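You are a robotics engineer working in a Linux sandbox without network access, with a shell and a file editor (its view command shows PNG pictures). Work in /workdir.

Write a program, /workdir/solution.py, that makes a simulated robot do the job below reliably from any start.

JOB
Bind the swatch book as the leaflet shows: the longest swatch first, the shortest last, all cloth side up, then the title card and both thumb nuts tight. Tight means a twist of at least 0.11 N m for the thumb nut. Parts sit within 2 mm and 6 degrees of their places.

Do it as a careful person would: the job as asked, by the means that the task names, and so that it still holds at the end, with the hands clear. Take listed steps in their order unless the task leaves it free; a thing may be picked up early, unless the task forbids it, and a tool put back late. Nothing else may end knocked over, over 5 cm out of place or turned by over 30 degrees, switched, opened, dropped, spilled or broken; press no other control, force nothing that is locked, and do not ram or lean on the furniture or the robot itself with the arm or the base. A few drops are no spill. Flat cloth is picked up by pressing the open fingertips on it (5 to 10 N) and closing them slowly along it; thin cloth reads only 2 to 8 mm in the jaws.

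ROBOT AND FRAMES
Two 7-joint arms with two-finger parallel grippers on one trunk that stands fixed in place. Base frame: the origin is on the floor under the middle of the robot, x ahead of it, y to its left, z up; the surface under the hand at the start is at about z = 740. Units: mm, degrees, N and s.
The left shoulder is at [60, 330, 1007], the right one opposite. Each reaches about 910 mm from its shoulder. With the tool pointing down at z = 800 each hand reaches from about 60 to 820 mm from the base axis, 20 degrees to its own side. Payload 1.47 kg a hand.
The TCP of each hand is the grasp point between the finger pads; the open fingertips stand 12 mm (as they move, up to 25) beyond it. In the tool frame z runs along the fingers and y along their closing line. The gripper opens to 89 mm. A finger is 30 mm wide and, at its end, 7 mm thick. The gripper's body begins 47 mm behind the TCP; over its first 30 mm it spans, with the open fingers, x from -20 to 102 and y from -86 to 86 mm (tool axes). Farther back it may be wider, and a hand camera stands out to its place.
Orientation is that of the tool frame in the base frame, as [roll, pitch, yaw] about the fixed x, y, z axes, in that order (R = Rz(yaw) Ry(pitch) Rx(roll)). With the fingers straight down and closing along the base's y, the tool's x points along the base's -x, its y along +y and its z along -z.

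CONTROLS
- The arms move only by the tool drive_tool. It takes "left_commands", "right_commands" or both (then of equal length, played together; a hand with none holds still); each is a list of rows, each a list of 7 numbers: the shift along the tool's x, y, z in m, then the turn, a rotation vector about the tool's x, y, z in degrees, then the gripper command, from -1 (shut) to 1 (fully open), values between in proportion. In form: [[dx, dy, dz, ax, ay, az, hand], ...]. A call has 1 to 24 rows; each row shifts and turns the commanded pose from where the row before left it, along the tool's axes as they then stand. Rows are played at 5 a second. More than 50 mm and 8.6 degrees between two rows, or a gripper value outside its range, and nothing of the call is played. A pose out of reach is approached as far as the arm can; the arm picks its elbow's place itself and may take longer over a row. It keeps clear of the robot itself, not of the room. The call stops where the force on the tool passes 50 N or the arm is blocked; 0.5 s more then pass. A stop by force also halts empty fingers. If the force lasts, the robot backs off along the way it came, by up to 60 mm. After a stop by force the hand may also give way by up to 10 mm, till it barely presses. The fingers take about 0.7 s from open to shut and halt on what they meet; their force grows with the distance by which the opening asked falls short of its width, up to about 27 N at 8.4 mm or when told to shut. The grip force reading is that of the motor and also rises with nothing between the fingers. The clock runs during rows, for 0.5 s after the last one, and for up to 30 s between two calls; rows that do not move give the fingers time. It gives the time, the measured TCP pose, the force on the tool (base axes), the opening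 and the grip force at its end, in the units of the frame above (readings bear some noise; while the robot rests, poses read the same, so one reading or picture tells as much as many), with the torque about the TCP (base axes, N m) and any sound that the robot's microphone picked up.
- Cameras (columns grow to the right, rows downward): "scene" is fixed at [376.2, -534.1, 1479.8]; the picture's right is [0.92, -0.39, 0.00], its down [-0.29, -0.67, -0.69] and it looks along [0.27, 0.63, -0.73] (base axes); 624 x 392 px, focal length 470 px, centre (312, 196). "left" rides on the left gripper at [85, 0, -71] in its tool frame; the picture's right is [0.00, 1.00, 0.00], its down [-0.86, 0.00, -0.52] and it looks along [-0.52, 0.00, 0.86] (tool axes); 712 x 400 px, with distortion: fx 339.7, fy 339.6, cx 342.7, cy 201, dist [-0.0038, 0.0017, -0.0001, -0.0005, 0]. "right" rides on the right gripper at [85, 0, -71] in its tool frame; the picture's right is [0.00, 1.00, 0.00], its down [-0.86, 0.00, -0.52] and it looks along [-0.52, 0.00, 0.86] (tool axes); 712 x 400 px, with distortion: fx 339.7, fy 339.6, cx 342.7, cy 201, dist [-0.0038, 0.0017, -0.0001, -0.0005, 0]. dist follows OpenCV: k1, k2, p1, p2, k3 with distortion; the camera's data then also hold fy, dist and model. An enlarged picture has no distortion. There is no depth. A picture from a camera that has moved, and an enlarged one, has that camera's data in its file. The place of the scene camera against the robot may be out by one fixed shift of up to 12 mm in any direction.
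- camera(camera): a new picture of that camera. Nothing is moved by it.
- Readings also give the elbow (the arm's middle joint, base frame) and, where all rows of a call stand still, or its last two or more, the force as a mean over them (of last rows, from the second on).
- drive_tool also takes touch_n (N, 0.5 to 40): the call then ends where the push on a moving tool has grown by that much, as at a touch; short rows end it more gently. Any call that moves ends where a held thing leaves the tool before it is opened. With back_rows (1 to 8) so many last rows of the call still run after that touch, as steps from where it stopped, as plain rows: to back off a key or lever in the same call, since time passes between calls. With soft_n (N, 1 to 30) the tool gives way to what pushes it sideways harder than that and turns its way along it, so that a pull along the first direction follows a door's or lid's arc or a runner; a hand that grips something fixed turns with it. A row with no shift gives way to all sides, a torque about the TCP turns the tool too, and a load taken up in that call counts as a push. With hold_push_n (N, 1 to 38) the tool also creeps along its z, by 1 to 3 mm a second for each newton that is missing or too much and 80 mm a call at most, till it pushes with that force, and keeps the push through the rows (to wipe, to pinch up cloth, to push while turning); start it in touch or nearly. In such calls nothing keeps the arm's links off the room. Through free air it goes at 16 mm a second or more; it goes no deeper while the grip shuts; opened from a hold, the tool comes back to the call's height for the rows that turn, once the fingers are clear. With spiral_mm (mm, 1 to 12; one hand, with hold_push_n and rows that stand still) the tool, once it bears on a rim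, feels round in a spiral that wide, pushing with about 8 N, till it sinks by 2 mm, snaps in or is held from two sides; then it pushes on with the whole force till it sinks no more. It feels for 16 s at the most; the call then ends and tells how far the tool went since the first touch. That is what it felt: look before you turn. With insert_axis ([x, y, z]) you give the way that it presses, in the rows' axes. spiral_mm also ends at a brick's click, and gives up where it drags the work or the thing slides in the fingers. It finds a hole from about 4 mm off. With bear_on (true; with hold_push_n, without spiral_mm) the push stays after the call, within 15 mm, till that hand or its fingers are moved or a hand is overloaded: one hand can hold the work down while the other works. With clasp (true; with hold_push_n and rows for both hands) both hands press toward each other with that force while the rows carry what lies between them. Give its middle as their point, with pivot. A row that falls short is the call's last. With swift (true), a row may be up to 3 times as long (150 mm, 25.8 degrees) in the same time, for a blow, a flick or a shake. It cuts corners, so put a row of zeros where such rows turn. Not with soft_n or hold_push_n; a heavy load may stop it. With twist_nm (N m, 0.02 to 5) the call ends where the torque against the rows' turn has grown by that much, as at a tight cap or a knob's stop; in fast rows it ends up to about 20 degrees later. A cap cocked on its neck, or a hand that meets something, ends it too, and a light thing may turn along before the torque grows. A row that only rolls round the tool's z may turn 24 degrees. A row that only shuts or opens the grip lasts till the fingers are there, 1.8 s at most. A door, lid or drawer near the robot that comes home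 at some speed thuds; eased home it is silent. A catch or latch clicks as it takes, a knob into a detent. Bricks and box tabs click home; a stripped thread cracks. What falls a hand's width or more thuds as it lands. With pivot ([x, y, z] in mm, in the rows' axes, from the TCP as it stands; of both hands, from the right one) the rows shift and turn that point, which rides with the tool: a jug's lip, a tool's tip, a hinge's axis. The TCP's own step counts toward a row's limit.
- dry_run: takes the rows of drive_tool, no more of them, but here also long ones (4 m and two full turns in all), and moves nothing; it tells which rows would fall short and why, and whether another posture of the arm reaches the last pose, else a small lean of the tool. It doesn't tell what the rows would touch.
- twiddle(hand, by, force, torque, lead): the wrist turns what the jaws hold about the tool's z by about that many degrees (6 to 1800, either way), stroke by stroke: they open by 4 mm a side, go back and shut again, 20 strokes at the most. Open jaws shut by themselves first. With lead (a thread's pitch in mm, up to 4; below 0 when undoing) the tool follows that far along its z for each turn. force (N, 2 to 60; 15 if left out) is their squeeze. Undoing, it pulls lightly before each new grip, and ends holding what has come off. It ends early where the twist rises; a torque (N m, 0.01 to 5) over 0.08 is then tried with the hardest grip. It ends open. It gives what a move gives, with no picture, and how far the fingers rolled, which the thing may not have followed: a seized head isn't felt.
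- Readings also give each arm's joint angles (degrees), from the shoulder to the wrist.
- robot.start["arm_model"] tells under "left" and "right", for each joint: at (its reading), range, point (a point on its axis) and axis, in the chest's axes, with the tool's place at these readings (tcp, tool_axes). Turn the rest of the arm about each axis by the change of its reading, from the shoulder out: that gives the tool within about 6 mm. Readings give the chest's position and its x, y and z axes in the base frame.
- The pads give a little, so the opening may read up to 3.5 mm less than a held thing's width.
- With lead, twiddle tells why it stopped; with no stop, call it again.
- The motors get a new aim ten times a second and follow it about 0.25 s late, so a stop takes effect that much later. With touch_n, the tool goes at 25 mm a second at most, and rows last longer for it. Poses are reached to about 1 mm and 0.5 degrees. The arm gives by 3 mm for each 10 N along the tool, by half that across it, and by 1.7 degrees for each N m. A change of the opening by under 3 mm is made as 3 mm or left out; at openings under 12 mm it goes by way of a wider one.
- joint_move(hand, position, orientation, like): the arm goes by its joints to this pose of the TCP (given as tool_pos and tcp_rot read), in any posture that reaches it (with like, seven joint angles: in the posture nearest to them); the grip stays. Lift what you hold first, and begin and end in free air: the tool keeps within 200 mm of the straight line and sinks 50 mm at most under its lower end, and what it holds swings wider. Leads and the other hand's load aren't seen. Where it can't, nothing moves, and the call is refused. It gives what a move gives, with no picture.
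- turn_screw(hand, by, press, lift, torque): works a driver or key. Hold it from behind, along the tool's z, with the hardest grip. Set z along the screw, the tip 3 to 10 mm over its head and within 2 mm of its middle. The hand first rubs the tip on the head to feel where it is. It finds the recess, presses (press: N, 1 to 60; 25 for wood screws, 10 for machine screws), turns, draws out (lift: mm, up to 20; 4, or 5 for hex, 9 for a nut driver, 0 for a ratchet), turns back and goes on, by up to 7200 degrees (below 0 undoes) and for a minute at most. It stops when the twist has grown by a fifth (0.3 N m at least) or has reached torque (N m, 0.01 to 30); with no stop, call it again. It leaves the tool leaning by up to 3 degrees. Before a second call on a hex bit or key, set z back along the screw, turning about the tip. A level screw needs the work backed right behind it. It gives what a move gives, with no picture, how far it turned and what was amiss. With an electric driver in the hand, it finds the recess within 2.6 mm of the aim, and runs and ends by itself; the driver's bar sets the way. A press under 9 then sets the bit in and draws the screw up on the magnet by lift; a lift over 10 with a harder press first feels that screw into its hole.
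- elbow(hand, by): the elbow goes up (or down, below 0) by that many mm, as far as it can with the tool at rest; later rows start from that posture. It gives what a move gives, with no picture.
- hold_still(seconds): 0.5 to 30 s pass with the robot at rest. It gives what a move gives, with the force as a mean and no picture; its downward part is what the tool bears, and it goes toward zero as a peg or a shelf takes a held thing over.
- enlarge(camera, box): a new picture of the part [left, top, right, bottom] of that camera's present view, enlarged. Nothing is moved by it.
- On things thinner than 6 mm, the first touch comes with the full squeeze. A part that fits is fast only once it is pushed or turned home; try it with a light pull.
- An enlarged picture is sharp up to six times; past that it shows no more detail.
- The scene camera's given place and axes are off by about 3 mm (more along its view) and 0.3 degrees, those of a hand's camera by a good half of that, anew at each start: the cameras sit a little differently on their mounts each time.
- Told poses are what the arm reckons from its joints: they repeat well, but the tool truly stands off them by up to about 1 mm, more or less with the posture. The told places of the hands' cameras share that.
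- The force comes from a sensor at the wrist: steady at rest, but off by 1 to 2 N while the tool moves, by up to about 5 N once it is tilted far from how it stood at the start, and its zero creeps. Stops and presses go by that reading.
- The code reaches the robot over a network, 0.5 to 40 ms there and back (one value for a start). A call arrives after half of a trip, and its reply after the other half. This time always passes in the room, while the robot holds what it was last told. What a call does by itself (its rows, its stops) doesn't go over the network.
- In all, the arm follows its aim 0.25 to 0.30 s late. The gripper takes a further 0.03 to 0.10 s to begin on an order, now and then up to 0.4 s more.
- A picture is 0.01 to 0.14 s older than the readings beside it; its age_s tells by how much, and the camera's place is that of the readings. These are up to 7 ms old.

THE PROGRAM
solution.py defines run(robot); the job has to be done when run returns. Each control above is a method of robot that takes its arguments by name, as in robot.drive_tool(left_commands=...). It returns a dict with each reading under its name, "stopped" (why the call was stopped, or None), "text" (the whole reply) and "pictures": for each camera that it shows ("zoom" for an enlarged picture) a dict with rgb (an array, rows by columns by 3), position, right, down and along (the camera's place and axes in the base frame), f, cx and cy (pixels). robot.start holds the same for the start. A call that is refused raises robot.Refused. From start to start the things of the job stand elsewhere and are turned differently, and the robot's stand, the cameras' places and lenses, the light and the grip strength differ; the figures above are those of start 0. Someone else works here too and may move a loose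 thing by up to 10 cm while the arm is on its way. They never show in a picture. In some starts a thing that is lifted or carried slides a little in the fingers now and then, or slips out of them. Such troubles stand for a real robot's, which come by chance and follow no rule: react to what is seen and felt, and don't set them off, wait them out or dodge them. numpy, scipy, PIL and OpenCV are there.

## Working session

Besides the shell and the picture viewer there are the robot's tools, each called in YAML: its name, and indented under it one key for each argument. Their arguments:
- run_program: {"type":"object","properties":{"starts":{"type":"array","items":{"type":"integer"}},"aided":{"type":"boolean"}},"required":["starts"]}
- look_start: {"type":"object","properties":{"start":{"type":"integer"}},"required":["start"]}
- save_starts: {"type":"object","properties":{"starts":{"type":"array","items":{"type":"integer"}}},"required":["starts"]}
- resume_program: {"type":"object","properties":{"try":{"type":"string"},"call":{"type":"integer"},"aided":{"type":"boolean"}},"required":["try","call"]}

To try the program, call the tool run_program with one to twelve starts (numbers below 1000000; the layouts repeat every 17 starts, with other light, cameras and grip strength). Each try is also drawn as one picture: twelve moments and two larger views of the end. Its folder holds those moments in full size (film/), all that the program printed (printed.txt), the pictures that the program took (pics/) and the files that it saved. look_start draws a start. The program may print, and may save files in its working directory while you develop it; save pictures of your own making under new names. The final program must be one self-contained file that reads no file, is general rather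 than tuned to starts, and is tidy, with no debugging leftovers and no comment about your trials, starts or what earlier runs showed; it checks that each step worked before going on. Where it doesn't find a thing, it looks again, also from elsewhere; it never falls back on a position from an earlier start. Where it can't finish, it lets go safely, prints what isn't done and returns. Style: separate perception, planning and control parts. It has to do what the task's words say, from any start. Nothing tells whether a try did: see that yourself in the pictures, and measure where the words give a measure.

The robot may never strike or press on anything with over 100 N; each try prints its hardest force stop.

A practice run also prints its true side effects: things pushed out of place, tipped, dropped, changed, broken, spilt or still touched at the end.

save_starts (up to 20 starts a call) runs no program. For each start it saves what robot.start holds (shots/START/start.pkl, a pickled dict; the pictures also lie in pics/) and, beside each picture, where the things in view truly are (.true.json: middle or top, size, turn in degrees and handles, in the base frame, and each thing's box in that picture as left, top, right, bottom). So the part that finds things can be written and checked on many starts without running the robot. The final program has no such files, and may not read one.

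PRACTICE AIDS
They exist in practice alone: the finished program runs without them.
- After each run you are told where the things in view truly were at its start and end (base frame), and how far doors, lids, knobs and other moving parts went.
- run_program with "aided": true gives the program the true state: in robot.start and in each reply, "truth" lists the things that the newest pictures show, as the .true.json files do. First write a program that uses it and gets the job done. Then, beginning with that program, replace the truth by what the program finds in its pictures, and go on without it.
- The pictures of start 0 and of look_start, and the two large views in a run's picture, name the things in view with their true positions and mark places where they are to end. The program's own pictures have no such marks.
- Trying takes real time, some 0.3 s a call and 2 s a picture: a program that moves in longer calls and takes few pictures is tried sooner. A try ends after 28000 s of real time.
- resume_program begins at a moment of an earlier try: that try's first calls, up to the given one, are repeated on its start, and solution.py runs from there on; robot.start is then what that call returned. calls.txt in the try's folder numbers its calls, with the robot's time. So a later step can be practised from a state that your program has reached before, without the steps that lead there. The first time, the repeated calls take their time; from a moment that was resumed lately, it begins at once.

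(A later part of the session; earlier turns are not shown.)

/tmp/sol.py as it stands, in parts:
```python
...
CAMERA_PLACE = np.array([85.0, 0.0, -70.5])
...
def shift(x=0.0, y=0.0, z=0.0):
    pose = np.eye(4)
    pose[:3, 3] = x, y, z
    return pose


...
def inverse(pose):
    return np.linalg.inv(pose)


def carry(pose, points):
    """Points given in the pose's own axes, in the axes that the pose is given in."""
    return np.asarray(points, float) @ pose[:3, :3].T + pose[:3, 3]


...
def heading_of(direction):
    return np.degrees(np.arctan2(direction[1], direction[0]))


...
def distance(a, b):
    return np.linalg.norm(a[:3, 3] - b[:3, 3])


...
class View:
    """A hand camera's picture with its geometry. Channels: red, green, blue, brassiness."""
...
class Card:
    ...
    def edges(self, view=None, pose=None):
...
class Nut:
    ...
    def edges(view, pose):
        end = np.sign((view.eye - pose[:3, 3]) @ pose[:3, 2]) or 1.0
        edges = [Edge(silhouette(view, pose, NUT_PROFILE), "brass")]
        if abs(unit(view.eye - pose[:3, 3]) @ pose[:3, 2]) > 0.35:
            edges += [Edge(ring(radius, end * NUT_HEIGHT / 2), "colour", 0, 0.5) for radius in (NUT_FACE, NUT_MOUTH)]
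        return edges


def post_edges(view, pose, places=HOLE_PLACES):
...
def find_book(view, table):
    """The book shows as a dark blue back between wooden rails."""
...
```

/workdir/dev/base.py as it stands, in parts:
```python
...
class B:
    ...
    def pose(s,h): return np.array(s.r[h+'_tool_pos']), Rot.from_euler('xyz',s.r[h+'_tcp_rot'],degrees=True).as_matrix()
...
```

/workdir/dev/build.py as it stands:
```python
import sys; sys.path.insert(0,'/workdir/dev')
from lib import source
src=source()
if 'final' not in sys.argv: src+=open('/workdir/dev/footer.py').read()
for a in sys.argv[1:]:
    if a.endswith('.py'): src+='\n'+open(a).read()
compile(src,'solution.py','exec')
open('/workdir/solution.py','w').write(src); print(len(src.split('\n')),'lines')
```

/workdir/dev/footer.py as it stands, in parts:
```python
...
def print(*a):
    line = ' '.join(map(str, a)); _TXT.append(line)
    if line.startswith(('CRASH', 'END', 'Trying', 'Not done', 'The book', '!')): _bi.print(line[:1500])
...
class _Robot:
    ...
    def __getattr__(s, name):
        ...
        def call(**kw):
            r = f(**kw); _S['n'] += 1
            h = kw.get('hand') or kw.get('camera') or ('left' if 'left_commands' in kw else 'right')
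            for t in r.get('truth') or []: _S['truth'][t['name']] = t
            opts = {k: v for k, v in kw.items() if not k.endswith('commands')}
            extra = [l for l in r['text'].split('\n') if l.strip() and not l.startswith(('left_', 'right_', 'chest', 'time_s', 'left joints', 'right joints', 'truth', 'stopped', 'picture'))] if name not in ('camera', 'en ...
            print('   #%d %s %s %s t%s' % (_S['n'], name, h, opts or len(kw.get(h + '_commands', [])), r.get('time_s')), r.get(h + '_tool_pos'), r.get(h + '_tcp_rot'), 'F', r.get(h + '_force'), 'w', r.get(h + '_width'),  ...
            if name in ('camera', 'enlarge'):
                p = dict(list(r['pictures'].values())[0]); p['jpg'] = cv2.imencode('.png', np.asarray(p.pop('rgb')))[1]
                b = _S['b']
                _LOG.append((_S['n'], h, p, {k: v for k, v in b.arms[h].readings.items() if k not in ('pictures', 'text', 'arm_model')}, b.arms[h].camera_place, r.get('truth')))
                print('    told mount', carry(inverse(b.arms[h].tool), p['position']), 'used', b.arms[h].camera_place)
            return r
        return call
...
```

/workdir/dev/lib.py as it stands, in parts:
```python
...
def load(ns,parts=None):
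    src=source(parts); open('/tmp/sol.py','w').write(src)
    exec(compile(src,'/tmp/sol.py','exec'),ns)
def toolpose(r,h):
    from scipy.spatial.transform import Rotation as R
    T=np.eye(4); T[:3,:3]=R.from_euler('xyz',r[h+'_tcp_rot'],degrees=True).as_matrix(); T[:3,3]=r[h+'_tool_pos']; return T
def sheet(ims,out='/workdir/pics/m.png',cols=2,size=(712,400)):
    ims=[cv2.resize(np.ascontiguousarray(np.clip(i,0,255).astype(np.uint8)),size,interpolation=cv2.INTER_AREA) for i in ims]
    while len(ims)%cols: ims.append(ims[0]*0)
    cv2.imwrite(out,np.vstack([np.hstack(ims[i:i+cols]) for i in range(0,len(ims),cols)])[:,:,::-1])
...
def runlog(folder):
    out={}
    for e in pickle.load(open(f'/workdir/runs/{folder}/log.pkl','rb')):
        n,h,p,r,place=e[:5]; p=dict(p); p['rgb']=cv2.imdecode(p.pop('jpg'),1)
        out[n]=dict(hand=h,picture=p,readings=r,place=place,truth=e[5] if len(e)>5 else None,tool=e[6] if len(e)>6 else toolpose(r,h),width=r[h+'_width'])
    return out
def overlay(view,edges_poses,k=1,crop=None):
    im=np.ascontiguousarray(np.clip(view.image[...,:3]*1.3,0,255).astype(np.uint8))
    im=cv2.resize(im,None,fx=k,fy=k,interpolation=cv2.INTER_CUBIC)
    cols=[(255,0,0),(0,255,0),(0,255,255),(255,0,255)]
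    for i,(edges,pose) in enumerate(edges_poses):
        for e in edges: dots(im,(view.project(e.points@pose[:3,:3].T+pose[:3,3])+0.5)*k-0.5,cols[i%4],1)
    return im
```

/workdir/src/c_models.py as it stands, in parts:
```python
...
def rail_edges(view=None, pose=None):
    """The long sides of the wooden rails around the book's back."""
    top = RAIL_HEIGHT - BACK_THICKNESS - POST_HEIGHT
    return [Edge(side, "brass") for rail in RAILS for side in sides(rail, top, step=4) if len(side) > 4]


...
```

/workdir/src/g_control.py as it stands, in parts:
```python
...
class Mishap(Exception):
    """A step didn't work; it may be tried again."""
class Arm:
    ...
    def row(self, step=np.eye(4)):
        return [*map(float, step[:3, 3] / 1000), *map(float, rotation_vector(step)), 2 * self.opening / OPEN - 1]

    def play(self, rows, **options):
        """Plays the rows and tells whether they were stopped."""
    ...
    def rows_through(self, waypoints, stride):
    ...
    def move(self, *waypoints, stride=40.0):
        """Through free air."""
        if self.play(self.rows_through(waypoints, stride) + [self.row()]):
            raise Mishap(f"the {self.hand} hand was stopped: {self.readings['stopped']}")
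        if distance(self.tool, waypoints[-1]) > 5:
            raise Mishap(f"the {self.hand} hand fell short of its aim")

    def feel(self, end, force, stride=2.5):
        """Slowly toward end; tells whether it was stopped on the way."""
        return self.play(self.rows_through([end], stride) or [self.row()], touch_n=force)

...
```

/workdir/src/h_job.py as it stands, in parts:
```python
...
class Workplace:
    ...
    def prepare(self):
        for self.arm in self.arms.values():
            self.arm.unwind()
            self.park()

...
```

View /workdir/pics/m.png

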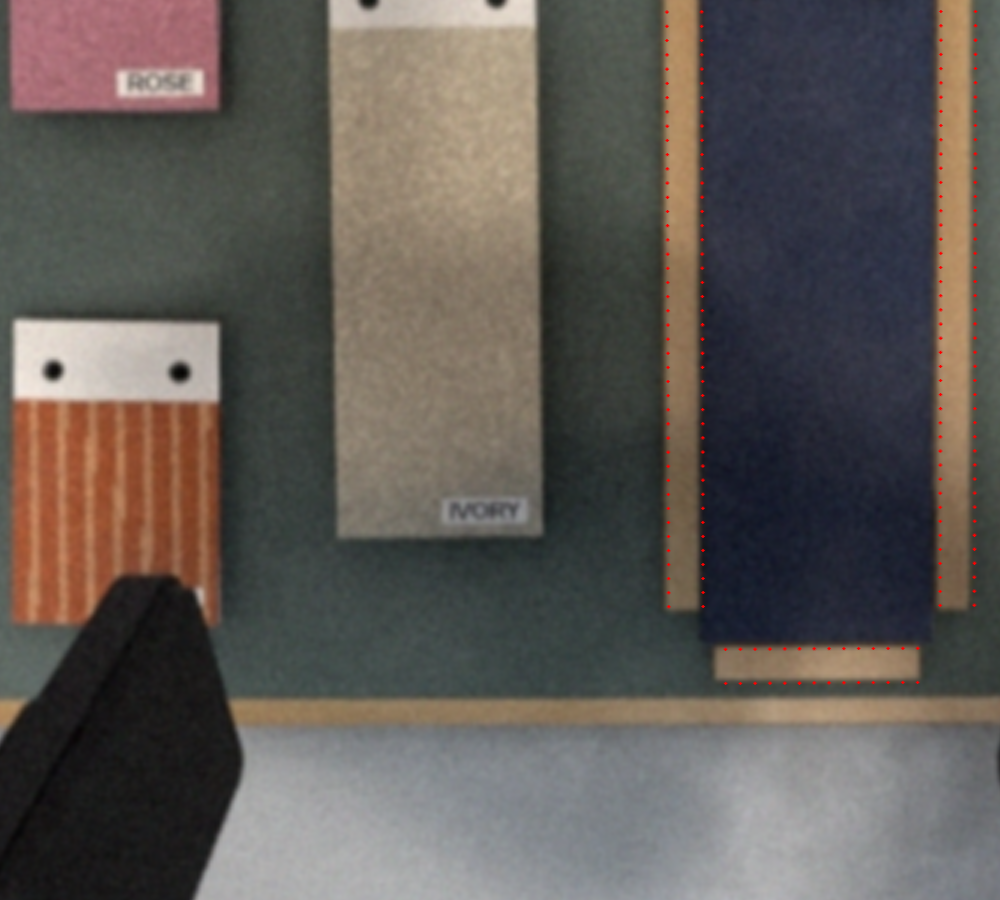

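```bash
cd /workdir; sed -i 's/return \[Edge(side, "brass") for rail in RAILS/return [Edge(side, "lighter") for rail in RAILS/' src/c_models.py
cat > dev/t_book.py <<'EOF'
import sys; sys.path.insert(0,'/workdir/dev')
from lib import *; load(globals(),'abcd')
_f=fit_edges
def fit_edges(*a,**k):
    r=_f(*a,**k); print('    ',r.pose[:3,3],round(heading_of(r.pose[:3,0]),1),round(r.support,2)); return r
L=runlog('010_start0')
for n,e in L.items():
    v=View(e['picture'],e['tool'],e['place'],e['width']); print(n); p=find_book(v,740); print(None if p is None else p[:3,3])
for f in ('008_start1','008_start2','008_start7','008_start11'):
  for tag,p,r,t in pickle.load(open(f'runs/{f}/log.pkl','rb')):
    if tag.startswith('survey'):
        h=tag.split()[1]; v=View(p,toolpose(r,h),CAMERA_PLACE,88.8)
        if abs(v.eye[1]-200)<250: print(f,tag,v.eye); p=find_book(v,740); print(None if p is None else p[:3,3])
EOF
python dev/t_book.py
```

```text
6
     [714.59 134.94 790.11] -0.1 1.0
[714.59 134.94 790.11]
8
     [714.75 132.44 790.17] -0.2 1.0
[714.75 132.44 790.17]
11
     [716.8  134.55 790.28] -0.0 0.84
[716.8  134.55 790.28]
13
None
15
None
008_start1 survey left [ 719.09  269.5  1086.3 ]
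None
008_start1 survey left [ 675.06  268.68 1074.62]
     [663.78 136.13 790.26] 0.1 0.96
[663.78 136.13 790.26]
008_start1 survey left [ 485.8   269.77 1074.62]
None
008_start1 survey right [ 719.09  -10.18 1086.  ]
     [ 742.94 -252.3   790.35] 0.1 0.32
     [742.1  134.93 790.56] 0.1 0.47
     [642.85 -39.58 790.74] -0.8 0.2
None
008_start1 survey right [ 675.63  -10.12 1075.32]
     [666.94 135.38 790.59] 0.1 0.99
[666.94 135.38 790.59]
008_start1 survey right [ 485.46  -10.32 1074.92]
None
008_start2 survey left [ 718.6   270.15 1087.06]
     [744.66 515.77 790.42] 0.3 0.31
     [767.99 594.77 790.6 ] 0.3 0.25
None
008_start2 survey left [ 675.6   270.28 1076.02]
     [667.18 135.63 790.25] 0.2 0.94
[667.18 135.63 790.25]
008_start2 survey left [ 486.2   270.28 1076.02]
     [588.22 134.83 789.35] 0.0 0.53
None
008_start2 survey right [ 719.01   -9.75 1086.55]
     [ 739.96 -250.04  790.35] 0.1 0.35
None
008_start2 survey right [ 675.3    -9.67 1075.72]
     [663.83 134.11 790.28] -0.0 1.0
[663.83 134.11 790.28]
008_start2 survey right [ 485.5   -10.27 1075.32]
     [587.63 134.58 789.37] 0.1 0.57
None
008_start7 survey left [ 718.29  270.85 1086.1 ]
     [715.11 184.74 790.18] -0.1 0.9
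[715.11 184.74 790.18]
008_start7 survey left [ 675.73  268.98 1074.62]
     [715.1  184.77 790.18] -0.1 0.98
[715.1  184.77 790.18]
008_start7 survey left [ 485.6   269.88 1074.72]
     [477.32 551.68 790.34] -9.9 0.06
     [480.34 -31.55 789.69] 10.1 0.04
None
008_start7 survey right [ 719.7   -10.2  1086.66]
     [ 790.1  -200.8   790.19] 0.1 0.38
     [714.39 180.91 790.32] 0.4 0.58
     [ 789.09 -279.43  790.7 ] 0.2 0.21
None
008_start7 survey right [ 675.7    -9.95 1075.72]
     [713.44 182.22 790.02] 0.2 0.99
[713.44 182.22 790.02]
008_start7 survey right [ 486.    -10.05 1075.82]
     [476.36 276.56 790.4 ] -9.5 0.05
None
008_start11 survey left [ 719.09  269.75 1086.6 ]
     [609.99 183.29 790.53] -0.4 0.3
     [666.47 183.18 790.28] -0.1 0.62
     [741.41 183.18 790.16] -0.1 0.54
None
008_start11 survey left [ 675.39  270.1  1075.22]
     [667.72 184.06 789.68] 0.1 0.88
[667.72 184.06 789.68]
008_start11 survey left [ 486.09  270.2  1074.82]
     [588.31 183.81 789.28] -0.0 0.55
None
008_start11 survey right [ 719.28   -9.81 1085.35]
     [ 740.71 -197.37  790.33] 0.1 0.28
None
008_start11 survey right [ 675.69  -10.8  1074.72]
     [664.16 184.35 790.5 ] 0.4 1.0
[664.16 184.35 790.5 ]
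008_start11 survey right [ 485.9   -10.4  1074.62]
     [582.86 184.47 790.51] 0.4 0.51
None
```

```bash
cd /workdir; python - <<'EOF'
p='src/g_control.py'; s=open(p).read()
old=s[s.index('        """Through free air."""'):s.index('    def feel(')]
new='''        """Through free air. A long way may end a little off, which a second move makes good."""
        for way in (waypoints, waypoints[-1:]):
            if self.play(self.rows_through(way, stride) + [self.row()]):
                raise Mishap(f"the {self.hand} hand was stopped: {self.readings['stopped']}")
            if distance(self.tool, waypoints[-1]) < 4:
                return
        raise Mishap(f"the {self.hand} hand fell short of its aim")

'''
s=s.replace(old,new); open(p,'w').write(s)
p='src/h_job.py'; s=open(p).read()
s=s.replace("for self.arm in self.arms.values():","for self.arm in reversed(self.arms.values()):")
open(p,'w').write(s)
p='dev/footer.py'; s=open(p).read()
s=s.replace("\n                print('    told mount', carry(inverse(b.arms[h].tool), p['position']), 'used', b.arms[h].camera_place)","")
s=s.replace("            print('   #%d %s %s %s t%s'","            if name in ('camera', 'enlarge'): print('   #%d' % _S['n'], name, kw)\n            else: print('   #%d %s %s %s t%s'")
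open(p,'w').write(s)
EOF
python dev/build.py
```

```text
1452 lines
```

run_program:
  starts: [0]
  aided: true

```text
start 0: the program ran to its end; ended at 118 s after 93 calls; force stops 0; side effects: swatch green is still touched; picture: runs/011_start0/film.png
truly, at the start (base frame, mm): red swatch middle [634.0, -68.0, 758.0], turned -88.0 degrees; green swatch middle [642.0, 426.0, 758.0], turned -91.0 degrees; cream swatch middle [640.0, 244.0, 758.0], turned -89.0 degrees; blue swatch middle [628.0, -247.0, 758.0], turned -88.0 degrees; yellow swatch middle [626.0, 25.0, 758.0], turned -91.0 degrees; purple swatch middle [624.0, 514.0, 758.0], turned -89.0 degrees; teal swatch middle [622.0, -157.0, 758.0], turned -88.0 degrees; orange swatch middle [575.0, 335.0, 758.0], turned -91.0 degrees; pink swatch middle [713.0, 334.0, 758.0], turned -89.0 degrees; title card middle [762.0, 24.0, 758.0], turned -90.0 degrees; thumb nut middle [750.0, -123.0, 756.0], turned -96.0 degrees; thumb nut middle [765.0, -22.0, 756.0], turned 91.0 degrees; book back middle [628.0, 134.0, 770.0], turned -90.0 degrees; swatch work board middle [659.0, 134.0, 748.0], turned -90.0 degrees
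truly, at the end (base frame, mm): red swatch middle [629.0, 134.0, 754.0], turned -90.0 degrees; green swatch middle [612.0, 134.0, 808.0], turned -89.0 degrees; cream swatch middle [640.0, 244.0, 758.0], turned -89.0 degrees; blue swatch middle [628.0, -247.0, 758.0], turned -88.0 degrees; yellow swatch middle [626.0, 25.0, 758.0], turned -91.0 degrees; purple swatch middle [624.0, 514.0, 758.0], turned -89.0 degrees; teal swatch middle [622.0, -157.0, 758.0], turned -88.0 degrees; orange swatch middle [575.0, 335.0, 758.0], turned -91.0 degrees; pink swatch middle [713.0, 334.0, 758.0], turned -89.0 degrees; title card middle [762.0, 24.0, 758.0], turned -90.0 degrees; thumb nut middle [750.0, -123.0, 756.0], turned -96.0 degrees; thumb nut middle [765.0, -22.0, 756.0], turned 91.0 degrees; swatch work board middle [659.0, 134.0, 748.0], turned -90.0 degrees; book back middle [627.0, 134.0, 770.0], turned -90.0 degrees; swatch book leaflet middle [932.0, 146.0, 873.0], turned -91.0 degrees
Trying again: the 181 mm swatch doesn't lie on the stack.
Trying again: the left hand was stopped: stopped in row 5 (left hand): the held thing left the tool; the commanded pose is now the measured one.
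Trying again: the 181 mm swatch doesn't show in the jaws.
CRASH Traceback (most recent call last):
  File "solution.py", line 1447, in run
    try: _run(_Robot(robot))
         ~~~~^^^^^^^^^^^^^^^
  File "solution.py", line 1372, in run
    binder.work()
    ~~~~~~~~~~~^^
  File "solution.py", line 1363, in work
    self.persist(self.bind, card)
    ~~~~~~~~~~~~^^^^^^^^^^^^^^^^^
  File "solution.py", line 1268, in persist
    self.recover()
    ~~~~~~~~~~~~^^
  File "solution.py", line 1421, in g
    r = f(*a, **k)
  File "solution.py", line 1256, in recover
    self.put_down(min(places, key=lambda p: p[0] + strain(self.arm.hand, p[1] @ self.grip.hold))[1])
                  ~~~^^^^^^^^^^^^^^^^^^^^^^^^^^^^^^^^^^^^^^^^^^^^^^^^^^^^^^^^^^^^^^^^^^^^^^^^^^^
ValueError: min() iterable argument is empty

END 93 calls
```

```bash
cd /workdir; grep -v '^ *$' runs/011_start0/log.txt | sed 's/stopped in row/STOP row/' | cut -c1-260 | sed -n 1,200p
```

```text
   #1 drive_tool right 7 t2.0 [412.5, -208.9, 1042.5] [-180.0, 0.2, 41.5] F [-0.1, -0.3, 0.1] w 88.8 q6 [76.8, -12.9]  
   #2 drive_tool right 9 t4.4 [330.9, -500.4, 999.5] [-179.7, -0.1, 0.1] F [0.6, 0.3, 0.2] w 88.8 q6 [78.8, -5.3]  
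   #3 drive_tool left 8 t6.5 [425.6, 181.0, 1072.5] [179.9, 0.2, -25.5] F [0.0, -0.1, 0.1] w 88.8 q6 [80.1, -4.3]  
   #4 drive_tool left 10 t9.1 [332.9, 501.8, 999.8] [180.0, -0.1, -0.5] F [0.0, -0.2, 0.2] w 88.8 q6 [72.5, -19.3]  
> survey 
   #5 drive_tool left 12 t12.2 [597.6, 188.9, 954.9] [-180.0, -19.8, 0.1] F [0.3, 0.6, 0.5] w 88.8 q6 [36.7, 22.7]  
   #6 camera {'camera': 'left'}
  = locate <714.97 135.33 790.50|0.0 0.0 0.0> 5 [5, 5, 0.20, 0.10, 0.10, 3] 0.75 -> <715.22 135.24 790.09|0.0 -0.1 0.1> (0.0s)
    support 1.00
  = find_book 740.00 -> <715.22 135.24 790.09|0.0 -0.1 0.1> (0.3s)
   #7 drive_tool left 5 t14.3 [685.2, 135.8, 840.7] [-179.7, -10.3, 0.2] F [0.2, 0.2, 0.3] w 88.8 q6 [44.2, 22.8]  
   #8 enlarge {'camera': 'left', 'box': [249, 117, 442, 225]}
  = locate <715.22 135.24 790.09|0.0 0.0 0.1> 9 [3, 3, 3, 0.10, 0.10, 2] 0.55 -> <713.96 134.74 790.86|0.0 0.0 0.2> (0.1s)
    support 1.00
   #9 drive_tool left 5 t16.0 [640.8, 135.0, 954.6] [179.9, -20.1, -0.2] F [0.4, 0.5, 0.3] w 88.8 q6 [40.0, 27.3]  
   #10 camera {'camera': 'left'}
   #11 drive_tool left 9 t18.5 [640.1, 425.0, 954.7] [179.8, -20.0, -0.1] F [0.2, 0.5, 0.3] w 88.8 q6 [37.1, -15.8]  
   #12 camera {'camera': 'left'}
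   #13 drive_tool left 7 t20.6 [771.8, 254.6, 954.9] [179.9, -19.9, 0.0] F [-0.1, 0.6, 0.0] w 88.8 q6 [48.8, 6.6]  
   #14 camera {'camera': 'left'}
   #15 drive_tool left 10 t23.3 [698.7, -84.9, 940.9] [-179.9, -39.9, 0.1] F [0.3, 1.2, 0.7] w 88.8 q6 [32.3, 55.3]  
   #16 camera {'camera': 'left'}
   #17 drive_tool left 4 t24.8 [604.7, -155.0, 946.7] [180.0, -30.1, 0.0] F [0.3, 0.9, 0.4] w 88.8 q6 [47.3, 56.6]  
   #18 camera {'camera': 'left'}
  = find_leaflet [., ., ., ., .] <713.96 134.74 790.86|0.0 0.0 0.2> 740.36 -> <836.13 147.14 740.36|0.0 -63.0 -0.8> (0.0s)
  = find_swatches 760.36 -> [Card(None <719.34 -64.52 761.30|1.3 -0.9 1.6>), Card(None <679.61 25.60 761.81|0.2 -0.1 -1.0>), Card(None <709.12 244.73 759.85|0.6 0.1 0.7>), Card(70 <733.92 335.23 759.84|-0.7 -0.6 0.5>), Card(101 <659.95 -153.94 761.62|0.4 0.3 1
  = find_title 760.36 -> [Card(52 <773.23 26.15 763.74|2.1 -1.3 0.3>)] (0.5s)
  = find_swatches 760.36 -> [Card(None <709.58 244.95 760.33|0.9 -0.3 0.6>), Card(70 <734.09 335.64 761.58|-0.2 -0.4 0.5>), Card(117 <669.19 513.85 762.60|-0.1 -0.3 0.6>), Card(85 <605.29 335.72 762.57|0.4 -0.0 -1.0>), Card(181 <719.00 425.02 761.52|0.1 -0.9 -
  = find_title 760.36 -> [] (0.4s)
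  = find_swatches 760.36 -> [Card(None <710.53 245.23 761.75|0.1 -0.0 0.6>), Card(70 <735.28 334.77 762.31|-0.0 0.1 0.7>), Card(None <681.20 25.78 761.37|1.0 0.1 -1.3>), Card(None <605.51 334.58 761.41|0.2 -0.1 -0.9>), Card(None <669.19 515.30 760.84|-0.2 2.0 
  = find_title 760.36 -> [Card(52 <775.85 25.95 761.39|0.8 -0.3 0.1>)] (0.4s)
  = find_swatches 760.36 -> [Card(None <660.25 -154.94 762.49|0.8 0.4 1.4>), Card(None <719.48 -65.49 761.94|-0.6 -0.8 1.6>)] (0.2s)
  = find_title 760.36 -> [Card(52 <774.25 24.08 762.74|-2.2 -0.3 0.1>)] (0.4s)
  = find_swatches 760.36 -> [Card(None <679.22 24.96 760.89|-0.9 -0.5 -0.9>), Card(None <689.29 -244.54 761.65|0.0 -0.5 1.5>), Card(None <718.94 -65.43 761.49|-0.3 -1.2 1.6>), Card(102 <659.41 -154.98 761.39|-0.1 -0.8 1.6>)] (0.1s)
  = find_title 760.36 -> [Card(52 <774.62 25.20 760.14|0.1 0.6 0.5>)] (0.3s)
  = find_nuts 756.36 -> [Nut(<750.29 -116.55 756.36|0.0 0.0 0.0>), Nut(<765.29 -19.05 756.36|0.0 0.0 0.0>)] (0.0s)
  = find_nuts 756.36 -> [] (0.0s)
  = find_nuts 756.36 -> [Nut(<767.48 -17.93 756.36|0.0 0.0 0.0>), Nut(<894.98 183.07 756.36|0.0 0.0 0.0>)] (0.0s)
  = find_nuts 756.36 -> [Nut(<751.67 -122.94 756.36|0.0 0.0 0.0>), Nut(<766.67 -20.94 756.36|0.0 0.0 0.0>), Nut(<714.17 174.06 756.36|0.0 0.0 0.0>), Nut(<664.67 9.06 756.36|0.0 0.0 0.0>), Nut(<714.17 138.06 756.36|0.0 0.0 0.0>)] (0.0s)
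  = find_nuts 756.36 -> [Nut(<763.07 -22.20 756.36|0.0 0.0 0.0>), Nut(<751.07 -121.20 756.36|0.0 0.0 0.0>), Nut(<712.07 91.80 756.36|0.0 0.0 0.0>)] (0.0s)
> search . every card .
   #19 drive_tool left 4 t29.6 [631.6, -66.7, 908.6] [180.0, -20.0, -0.1] F [0.3, 0.5, 0.3] w 88.8 q6 [46.7, 43.0]  
   #20 camera {'camera': 'left'}
  = find_swatches 760.36 -> [Card(None <659.51 -154.83 761.42|0.6 -0.1 1.5>), Card(None <689.43 -245.07 760.72|1.0 -0.6 1.4>), Card(None <679.11 24.35 760.76|0.1 -0.4 -0.9>), Card(199 <719.01 -65.28 760.34|0.3 -1.0 1.6>)] (0.2s)
  = find_title 760.36 -> [] (0.4s)
  = find_nuts 756.36 -> [Nut(<751.15 -121.88 756.36|0.0 0.0 0.0>), Nut(<766.15 -21.38 756.36|0.0 0.0 0.0>)] (0.0s)
   #21 drive_tool left 4 t31.8 [591.8, 25.4, 908.3] [180.0, -20.0, -0.1] F [0.3, 0.6, 0.4] w 88.8 q6 [36.5, 40.6]  
   #22 camera {'camera': 'left'}
  = find_swatches 760.36 -> [Card(None <719.18 -64.74 760.37|-0.0 -1.3 1.7>), Card(101 <659.52 -154.46 761.06|1.2 -0.5 1.6>), Card(133 <679.26 24.95 760.60|-0.0 0.8 -0.9>)] (0.1s)
  = find_title 760.36 -> [] (0.3s)
  = find_nuts 756.36 -> [Nut(<720.74 170.11 756.36|0.0 0.0 0.0>)] (0.0s)
   #23 drive_tool left 7 t34.3 [619.8, 243.8, 908.8] [179.9, -20.0, 0.4] F [0.2, 0.7, 0.3] w 88.8 q6 [28.5, 11.4]  
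   #24 camera {'camera': 'left'}
  = find_swatches 760.36 -> [Card(134 <679.46 24.53 759.98|0.7 -0.4 -0.8>), Card(None <604.57 333.83 761.95|-0.3 0.6 -0.8>), Card(184 <718.48 424.43 760.97|-1.0 -0.8 -1.0>), Card(164 <708.92 244.76 760.71|-0.3 0.7 0.5>), Card(69 <733.66 334.54 760.59|0.2 -0.0 
  = find_title 760.36 -> [] (0.5s)
  = find_nuts 756.36 -> [Nut(<718.09 98.97 756.36|0.0 0.0 0.0>)] (0.0s)
   #25 drive_tool left 13 t38.4 [576.4, -225.0, 899.6] [-179.9, -29.8, -22.9] F [0.0, 1.0, 0.8] w 88.8 q6 [35.7, 37.4]  
   #26 camera {'camera': 'left'}
  = find_swatches 760.36 -> [Card(None <719.15 -64.64 759.46|-0.6 -1.1 1.4>), Card(101 <659.17 -155.44 760.55|-0.3 -0.2 1.6>), Card(149 <689.29 -244.96 760.35|-0.5 -0.1 1.5>)] (0.1s)
  = find_title 760.36 -> [] (0.6s)
  = find_nuts 756.36 -> [Nut(<747.85 -123.07 756.36|0.0 0.0 0.0>)] (0.0s)
SCENE table 740.36 <713.96 134.74 790.86|0.0 0.0 0.2> <836.13 147.14 740.36|0.0 -63.0 -0.8>
SCENE Card(199 <719.01 -65.28 760.34|0.3 -1.0 1.6>)
SCENE Card(133 <679.26 24.95 760.60|-0.0 0.8 -0.9>)
SCENE Card(164 <708.92 244.76 760.71|-0.3 0.7 0.5>)
SCENE Card(70 <733.66 334.54 760.59|0.2 -0.0 0.7>)
SCENE Card(101 <659.51 -154.83 761.42|0.6 -0.1 1.5>)
SCENE Card(85 <604.57 333.83 761.95|-0.3 0.6 -0.8>)
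SCENE Card(52 <773.23 26.15 763.74|2.1 -1.3 0.3>)
SCENE Card(117 <669.19 513.85 762.60|-0.1 -0.3 0.6>)
SCENE Card(181 <719.00 425.02 761.52|0.1 -0.9 -0.7>)
SCENE Card(149 <689.29 -244.96 760.35|-0.5 -0.1 1.5>)
SCENE Nut(<751.15 -121.88 756.36|0.0 0.0 0.0>)
SCENE Nut(<766.15 -21.38 756.36|0.0 0.0 0.0>)
SCENE Nut(<712.07 91.80 756.36|0.0 0.0 0.0>)
> bind Card(199 <719.01 -65.28 760.34|0.3 -1.0 1.6>)
> search . the 199 mm swatch .
> pick_up Card(199 <719.01 -65.28 760.34|0.3 -1.0 1.6>) .
  = choose_grip [[0, <701.96 134.70 790.86|0.0 0.0 0.2>]] left -> Grip(left tool<666.96 -66.83 776.43|-179.7 -13.0 1.5> d7.0 o72 c1.0 goal<701.96 134.70 790.86|0.0 0.0 0.2>) (0.0s)
   #27 drive_tool left 6 t41.2 [666.6, -66.5, 830.9] [-179.9, -13.1, 1.6] F [0.2, 0.4, 0.2] w 88.8 q6 [52.8, 39.0]  
> confirm Card(199 <719.01 -65.28 760.34|0.3 -1.0 1.6>)
   #28 camera {'camera': 'left'}
  = locate <719.01 -65.28 760.34|0.3 -1.0 1.6> 9 [4, 4, 3, 3, 3, 4] 0.65 -> <719.01 -65.52 759.78|0.1 -1.4 1.6> (0.1s)
    support 1.00
  = find_swatches 760.36 -> [Card(None <659.15 -155.77 759.38|0.4 -0.1 1.4>), Card(None <679.13 24.40 760.03|-0.5 0.2 -0.6>), Card(None <719.01 -65.51 759.76|0.1 -0.9 1.5>)] (0.1s)
  = find_title 760.36 -> [] (0.2s)
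  = find_nuts 756.36 -> [Nut(<749.65 -120.89 756.36|0.0 0.0 0.0>), Nut(<763.15 -21.89 756.36|0.0 0.0 0.0>), Nut(<631.15 2.11 756.36|0.0 0.0 0.0>), Nut(<598.15 2.11 756.36|0.0 0.0 0.0>)] (0.0s)
  = choose_grip [[0, <701.96 134.70 790.86|0.0 0.0 0.2>]] left -> Grip(left tool<670.86 -66.86 775.67|-179.9 -13.4 1.5> d7.0 o72 c0.9 goal<701.96 134.70 790.86|0.0 0.0 0.2>) (0.0s)
   #29 drive_tool left 3 t42.8 [672.2, -66.2, 784.9] [-179.9, -13.1, 1.6] F [0.5, 0.3, 0.3] w 72.0 q6 [48.9, 39.2]  
   #30 drive_tool left {'touch_n': 6.0} t44.4 [671.1, -66.8, 772.4] [-179.6, -13.8, 1.6] F [0.2, 0.5, 0.4] w 72.0 q6 [47.0, 40.0]  
   #31 drive_tool left 2 t45.3 [671.0, -67.2, 775.7] [-179.9, -13.1, 1.6] F [0.3, 0.3, 0.3] w 72.0 q6 [48.0, 39.5]  
   #32 drive_tool left 2 t46.7 [671.0, -67.2, 775.9] [-179.8, -13.1, 1.4] F [0.4, 0.3, 0.3] w 58.0 q6 [48.0, 39.3]  
> thread Card(199 <719.01 -65.52 759.78|0.1 -1.4 1.6>)
   #33 drive_tool left 10 t49.2 [641.3, 134.1, 818.0] [180.0, -12.2, 0.1] F [0.2, 0.3, 0.2] w 58.0 q6 [33.3, 21.6]  
   #34 enlarge {'camera': 'left', 'box': [160, 25, 522, 228]}
  = locate <689.13 134.18 801.10|-0.0 -0.2 0.1> 7 [3, 1, 3, 1, 4, 1] 0.50 -> <689.00 134.20 801.05|0.0 2.0 0.2> (0.2s)
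    support 0.99
  = locate <713.96 134.74 790.86|0.0 0.0 0.2> 5 [3, 3, 3, 0.10, 0.10, 2] 0.55 -> <713.89 134.57 790.95|0.0 -0.0 0.1> (0.1s)
    support 0.93
   #35 drive_tool left 3 t50.7 [665.8, 135.3, 814.4] [179.8, -14.0, 0.2] F [0.3, 0.4, 0.2] w 58.0 q6 [32.3, 20.9]  
   #36 drive_tool left 2 t51.6 [665.4, 134.4, 814.3] [179.6, -14.5, -0.2] F [0.2, 0.4, 0.2] w 58.0 q6 [31.3, 20.5]  
   #37 drive_tool left {'touch_n': 6.0} t55.0 [665.5, 133.9, 779.6] [-179.7, -14.2, 0.1] F [0.3, 0.2, 0.3] w 58.0 q6 [28.2, 21.8]  
   #38 enlarge {'camera': 'left', 'box': [201, 83, 484, 242]}
  = locate <713.76 134.14 764.33|0.3 0.0 0.3> 5 [3, 3, 3, 2, 4, 2] 0.50 -> <713.94 134.07 764.57|0.1 -0.1 0.2> (0.1s)
    support 0.93
  = thread  -> True (0.5s)
> let_go 
   #39 drive_tool left 2 t56.3 [665.5, 133.9, 779.8] [-179.7, -14.2, 0.1] F [0.2, 0.2, 0.4] w 72.0 q6 [28.2, 21.8]  
   #40 drive_tool left 2 t57.3 [665.9, 133.6, 820.6] [-179.8, -14.3, 0.1] F [0.4, 0.2, 0.3] w 72.0 q6 [32.9, 21.6]  
   #41 enlarge {'camera': 'left', 'box': [242, 89, 441, 200]}
  = locate <713.89 134.57 755.95|0.0 0.0 0.1> 5 [3, 3, 3, 2, 4, 2] 0.50 -> <714.30 134.24 755.58|0.1 1.2 0.3> (0.1s)
    support 0.89
> bind Card(181 <719.00 425.02 761.52|0.1 -0.9 -0.7>)
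> search . the 181 mm swatch .
> pick_up Card(181 <719.00 425.02 761.52|0.1 -0.9 -0.7>) .
  = choose_grip [[0, <701.89 134.56 790.95|0.0 0.0 0.1>]] left -> Grip(left tool<682.96 425.46 777.97|-179.9 -12.9 -0.8> d7.0 o72 c0.5 goal<701.89 134.56 790.95|0.0 0.0 0.1>) (0.0s)
   #42 drive_tool left 11 t60.2 [682.9, 426.8, 833.0] [-179.8, -13.0, -0.8] F [0.3, 0.3, 0.3] w 88.8 q6 [34.9, -15.1]  
> confirm Card(181 <719.00 425.02 761.52|0.1 -0.9 -0.7>)
   #43 camera {'camera': 'left'}
  = locate <719.00 425.02 761.52|0.1 -0.9 -0.7> 9 [4, 4, 3, 3, 3, 4] 0.65 -> <718.80 424.78 760.06|1.2 -1.3 -1.2> (0.1s)
    support 1.00
  = find_swatches 760.36 -> [Card(70 <733.90 334.74 759.69|0.5 -0.1 0.5>), Card(None <718.85 424.82 760.08|0.4 0.2 -1.0>), Card(None <668.80 514.72 760.19|-0.7 -0.1 1.0>)] (0.1s)
  = find_title 760.36 -> [] (0.2s)
  = find_nuts 756.36 -> [] (0.0s)
  = choose_grip [[0, <701.89 134.56 790.95|0.0 0.0 0.1>]] left -> Grip(left tool<682.64 425.18 776.27|-178.8 -13.3 -1.4> d7.0 o72 c0.6 goal<701.89 134.56 790.95|0.0 0.0 0.1>) (0.0s)
   #44 drive_tool left 3 t61.9 [683.4, 423.8, 784.6] [-178.8, -13.1, -1.5] F [0.4, 0.3, 0.5] w 72.0 q6 [28.8, -15.2]  
   #45 drive_tool left 2 t62.8 [684.3, 425.8, 785.0] [-178.8, -13.1, -1.5] F [0.4, 0.1, 0.5] w 72.0 q6 [28.9, -15.4]  
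   #46 drive_tool left 2 t63.8 [682.4, 425.4, 785.1] [-179.0, -13.5, -1.5] F [0.5, 0.3, 0.5] w 72.0 q6 [28.0, -15.7]  
   #47 drive_tool left 2 t64.7 [683.5, 425.0, 784.9] [-178.8, -13.1, -1.0] F [0.3, 0.2, 0.2] w 72.0 q6 [28.8, -14.7]  
   #48 drive_tool left 2 t65.7 [683.9, 425.9, 785.1] [-179.0, -13.5, -1.5] F [0.2, 0.3, 0.4] w 72.0 q6 [28.1, -15.7]  
   #49 drive_tool left {'touch_n': 6.0} t67.2 [683.0, 424.9, 773.7] [-178.3, -13.2, -1.7] F [0.2, 0.3, 0.6] w 72.0 q6 [27.0, -15.1]  
   #50 drive_tool left 2 t68.2 [682.7, 425.4, 776.0] [-179.0, -13.6, -1.5] F [0.3, 0.2, 0.4] w 72.0 q6 [26.9, -15.8]  
   #51 drive_tool left 2 t69.9 [682.6, 425.1, 776.2] [-179.0, -13.6, -1.5] F [0.4, 0.3, 0.5] w 58.0 q6 [26.9, -15.8]  
> thread Card(181 <718.80 424.78 760.06|1.2 -1.3 -1.2>)
   #52 drive_tool left 12 t72.8 [654.3, 133.9, 819.0] [180.0, -11.7, 0.2] F [0.2, 0.2, 0.5] w 58.0 q6 [35.5, 20.6]  
   #53 enlarge {'camera': 'left', 'box': [176, 75, 507, 261]}
  = locate <689.99 134.03 802.05|0.0 0.3 0.2> 7 [3, 1, 3, 1, 4, 1] 0.50 -> <689.50 134.05 803.20|-0.1 -2.9 0.3> (0.2s)
    support 1.00
  = locate <713.89 134.57 790.95|0.0 0.0 0.1> 5 [3, 3, 3, 0.10, 0.10, 2] 0.55 -> <714.15 134.66 789.08|-0.0 0.0 0.0> (0.1s)
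    support 0.81
   #54 drive_tool left 3 t74.3 [679.1, 134.9, 814.4] [-179.9, -9.1, 0.1] F [0.2, 0.0, 0.3] w 58.0 q6 [42.1, 18.4]  
   #55 drive_tool left 2 t75.2 [680.1, 134.6, 814.5] [179.8, -8.4, 0.1] F [0.2, 0.2, 0.2] w 58.0 q6 [43.1, 18.0]  
   #56 drive_tool left {'touch_n': 6.0} t76.9 [680.6, 134.3, 809.7] [179.9, -8.9, -0.1] F [0.1, 0.3, 0.3] w 58.0 q6 [41.9, 17.9] STOP row 6 (left hand): the force on the tool changed by as much as was asked; the commanded pose now lies on the row's line, as fa
   #57 enlarge {'camera': 'left', 'box': [213, 127, 472, 272]}
  = locate <714.99 134.22 792.20|-0.2 -0.1 -0.0> 5 [3, 3, 3, 2, 4, 2] 0.50 -> <715.00 134.23 792.18|-0.1 -0.1 -0.1> (0.1s)
    support 0.94
  = thread  -> False (0.5s)
> thread Card(181 <718.80 424.78 760.06|1.2 -1.3 -1.2>)
   #58 drive_tool left 4 t78.4 [654.2, 134.4, 817.5] [-179.5, -8.9, -0.2] F [0.1, 0.2, 0.4] w 58.0 q6 [40.1, 19.5]  
   #59 enlarge {'camera': 'left', 'box': [174, 69, 511, 258]}
  = locate <688.59 134.50 800.00|0.4 -0.1 -0.1> 7 [3, 1, 3, 1, 4, 1] 0.50 -> <689.56 133.78 802.31|0.4 -0.5 -0.0> (0.1s)
    support 0.86
  = locate <714.15 134.66 789.08|0.0 0.0 0.0> 5 [3, 3, 3, 0.10, 0.10, 2] 0.55 -> <714.15 133.99 789.26|-0.0 0.0 0.1> (0.1s)
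    support 0.88
   #60 drive_tool left 3 t79.8 [678.7, 135.6, 812.4] [-180.0, -8.2, -0.2] F [0.2, 0.0, 0.3] w 58.0 q6 [43.2, 17.8]  
   #61 drive_tool left 2 t80.7 [679.2, 134.1, 813.2] [179.8, -8.7, 0.3] F [0.2, 0.3, 0.3] w 58.0 q6 [42.5, 18.4]  
   #62 drive_tool left 2 t81.7 [679.2, 134.5, 812.6] [180.0, -8.2, -0.2] F [0.2, 0.2, 0.4] w 58.0 q6 [43.3, 17.9]  
   #63 drive_tool left {'touch_n': 6.0} t84.8 [678.8, 135.2, 780.7] [-179.5, -8.5, -0.2] F [0.2, 0.1, 0.4] w 58.0 q6 [39.4, 18.4]  
   #64 enlarge {'camera': 'left', 'box': [212, 124, 478, 274]}
  = locate <714.06 134.58 765.27|0.4 -0.1 -0.0> 5 [3, 3, 3, 2, 4, 2] 0.50 -> <713.22 135.23 763.30|0.3 1.5 -0.0> (0.1s)
    support 0.83
  = thread  -> True (0.4s)
> let_go 
   #65 drive_tool left 2 t86.2 [678.7, 135.3, 780.6] [-179.5, -8.4, -0.3] F [0.2, 0.3, 0.7] w 72.0 q6 [39.4, 18.4]  
   #66 drive_tool left 2 t87.3 [678.3, 135.1, 821.8] [-179.5, -8.5, -0.2] F [0.4, 0.3, 0.4] w 72.0 q6 [44.0, 18.4]  
   #67 enlarge {'camera': 'left', 'box': [250, 103, 444, 212]}
  = locate <714.15 133.99 757.26|0.0 0.0 0.1> 5 [3, 3, 3, 2, 4, 2] 0.50 -> <713.21 135.05 759.10|-0.5 2.2 0.1> (0.1s)
    support 0.61
Trying again: the 181 mm swatch doesn't lie on the stack.
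> bind Card(181 <714.06 134.58 765.27|0.4 -0.1 -0.0>)
> search . the 181 mm swatch .
   #68 drive_tool left 6 t89.3 [691.2, 135.0, 955.2] [180.0, -19.8, 0.2] F [0.4, 0.6, 0.5] w 88.8 q6 [44.1, 21.7]  
   #69 camera {'camera': 'left'}
  = find_swatches 760.36 -> [Card(None <680.43 26.09 762.51|0.5 0.0 -1.0>), Card(None <709.49 244.63 761.06|0.2 -0.2 0.6>), Card(70 <734.26 334.91 760.86|-0.8 -0.5 0.6>), Card(101 <660.68 -153.60 761.56|1.1 -0.2 1.1>), Card(178 <714.41 135.28 763.14|-0.5 0.9 0
  = find_title 760.36 -> [Card(52 <774.37 25.10 759.70|-0.1 -0.8 0.4>)] (0.4s)
  = find_nuts 756.36 -> [Nut(<751.25 -116.72 756.36|0.0 0.0 0.0>), Nut(<766.25 -19.22 756.36|0.0 0.0 0.0>)] (0.0s)
   #70 drive_tool left 3 t91.2 [764.5, 134.8, 946.0] [180.0, -30.2, -0.1] F [0.5, 1.0, 0.7] w 88.8 q6 [32.7, 22.7]  
   #71 camera {'camera': 'left'}
  = find_swatches 760.36 -> [Card(None <661.02 -154.14 760.82|0.1 0.1 1.4>), Card(None <734.95 334.20 762.04|-1.3 -0.0 1.0>), Card(None <715.13 135.55 762.34|-0.7 0.0 0.2>)] (0.3s)
  = find_title 760.36 -> [Card(52 <775.02 25.53 760.22|-0.1 -0.9 0.2>)] (0.4s)
  = find_nuts 756.36 -> [Nut(<752.52 -118.64 756.36|0.0 0.0 0.0>), Nut(<767.52 -18.14 756.36|0.0 0.0 0.0>), Nut(<967.02 413.86 756.36|0.0 0.0 0.0>), Nut(<901.02 215.86 756.36|0.0 0.0 0.0>)] (0.0s)
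   #72 drive_tool left 5 t93.5 [690.7, 243.6, 954.6] [179.9, -20.0, 0.1] F [0.5, 0.6, 0.7] w 88.8 q6 [40.0, 9.1]  
   #73 camera {'camera': 'left'}
  = find_swatches 760.36 -> [Card(165 <709.72 244.65 761.66|0.1 0.1 0.5>), Card(70 <734.35 334.16 761.41|0.0 -0.4 0.7>), Card(None <680.32 25.85 761.57|1.3 0.1 -1.2>), Card(85 <605.57 333.82 762.35|0.4 0.3 -0.9>), Card(115 <669.30 514.06 760.96|-0.0 1.3 0.6>),
  = find_title 760.36 -> [Card(52 <774.47 24.59 759.69|0.6 -0.8 0.4>)] (0.5s)
  = find_nuts 756.36 -> [Nut(<765.95 -18.06 756.36|0.0 0.0 0.0>)] (0.0s)
> pick_up Card(181 <714.78 137.84 766.21|2.5 0.8 -0.3>) .
  = choose_grip [[0, <702.15 133.97 789.26|0.0 0.0 0.1>]] left -> Grip(left tool<679.25 137.27 783.73|-177.5 -11.2 -0.8> d7.0 o72 c0.2 goal<702.15 133.97 789.26|0.0 0.0 0.1>) (0.0s)
   #74 drive_tool left 5 t96.1 [679.4, 137.4, 839.1] [-177.4, -11.2, -0.6] F [0.4, 0.3, 0.3] w 88.8 q6 [42.9, 21.5]  
> confirm Card(181 <714.78 137.84 766.21|2.5 0.8 -0.3>)
   #75 camera {'camera': 'left'}
  = locate <714.78 137.84 766.21|2.5 0.8 -0.3> 9 [4, 4, 3, 3, 3, 4] 0.65 -> <713.61 135.18 760.27|-0.6 0.5 -0.1> (0.1s)
    support 0.98
  = find_swatches 760.36 -> [Card(None <679.49 24.81 760.31|0.6 -0.2 -1.1>), Card(None <709.15 244.90 760.39|-0.4 -0.1 0.8>)] (0.1s)
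  = find_title 760.36 -> [Card(52 <774.34 25.20 760.93|0.4 -0.5 0.1>)] (0.3s)
  = find_nuts 756.36 -> [Nut(<663.66 47.19 756.36|0.0 0.0 0.0>), Nut(<563.16 48.69 756.36|0.0 0.0 0.0>)] (0.0s)
  = choose_grip [[0, <702.15 133.97 789.26|0.0 0.0 0.1>]] left -> Grip(left tool<677.97 135.47 781.07|179.3 -11.5 -0.0> d3.5 o72 c3.7 goal<702.15 133.97 789.26|0.0 0.0 0.1>) (0.1s)
   #76 drive_tool left 3 t97.9 [678.2, 135.5, 786.1] [179.3, -11.2, 0.0] F [0.3, 0.3, 0.4] w 72.0 q6 [34.7, 19.5]  
   #77 drive_tool left {'touch_n': 6.0} t99.3 [678.8, 135.2, 776.8] [179.1, -11.7, 0.0] F [0.4, 0.3, 0.3] w 72.0 q6 [32.8, 19.5]  
   #78 drive_tool left 2 t100.2 [677.6, 135.8, 781.2] [179.6, -11.9, 0.0] F [0.3, 0.3, 0.3] w 72.0 q6 [33.2, 20.0]  
```

```bash
cd /workdir; cat > /tmp/t.py <<'EOF'
import sys; sys.path.insert(0,'/workdir/dev')
from lib import *; load(globals(),'abcd')
L=runlog('011_start0')
def P(p,r): 
    T=shift(*p); T[:3,:3]=Rotation.from_euler('xyz',r,degrees=True).as_matrix(); return T
ims=[]
for n,c,b in ((34,P((689,134.2,801.05),(0,2,.2)),P((713.89,134.57,790.95),(0,0,.1))),(53,P((689.5,134.05,803.2),(-.1,-2.9,.3)),P((714.15,134.66,789.08),(0,0,0))),(57,P((715,134.23,792.18),(0,0,0)),None),(67,P((713.21,135.05,759.1),(-.5,2.2,.1)),None)):
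    e=L[n]; v=View(e['picture'],e['tool'],e['place'],e['width']); print(v.image.shape)
    ims.append(overlay(v,[(Card(None,182).edges(),c)]+([(post_edges(v,b),b)] if b is not None else [])))
sheet(ims,size=(900,506))
EOF
python /tmp/t.py
```

```text
(398, 712, 4)
(398, 712, 4)
(398, 712, 4)
(398, 712, 4)
```

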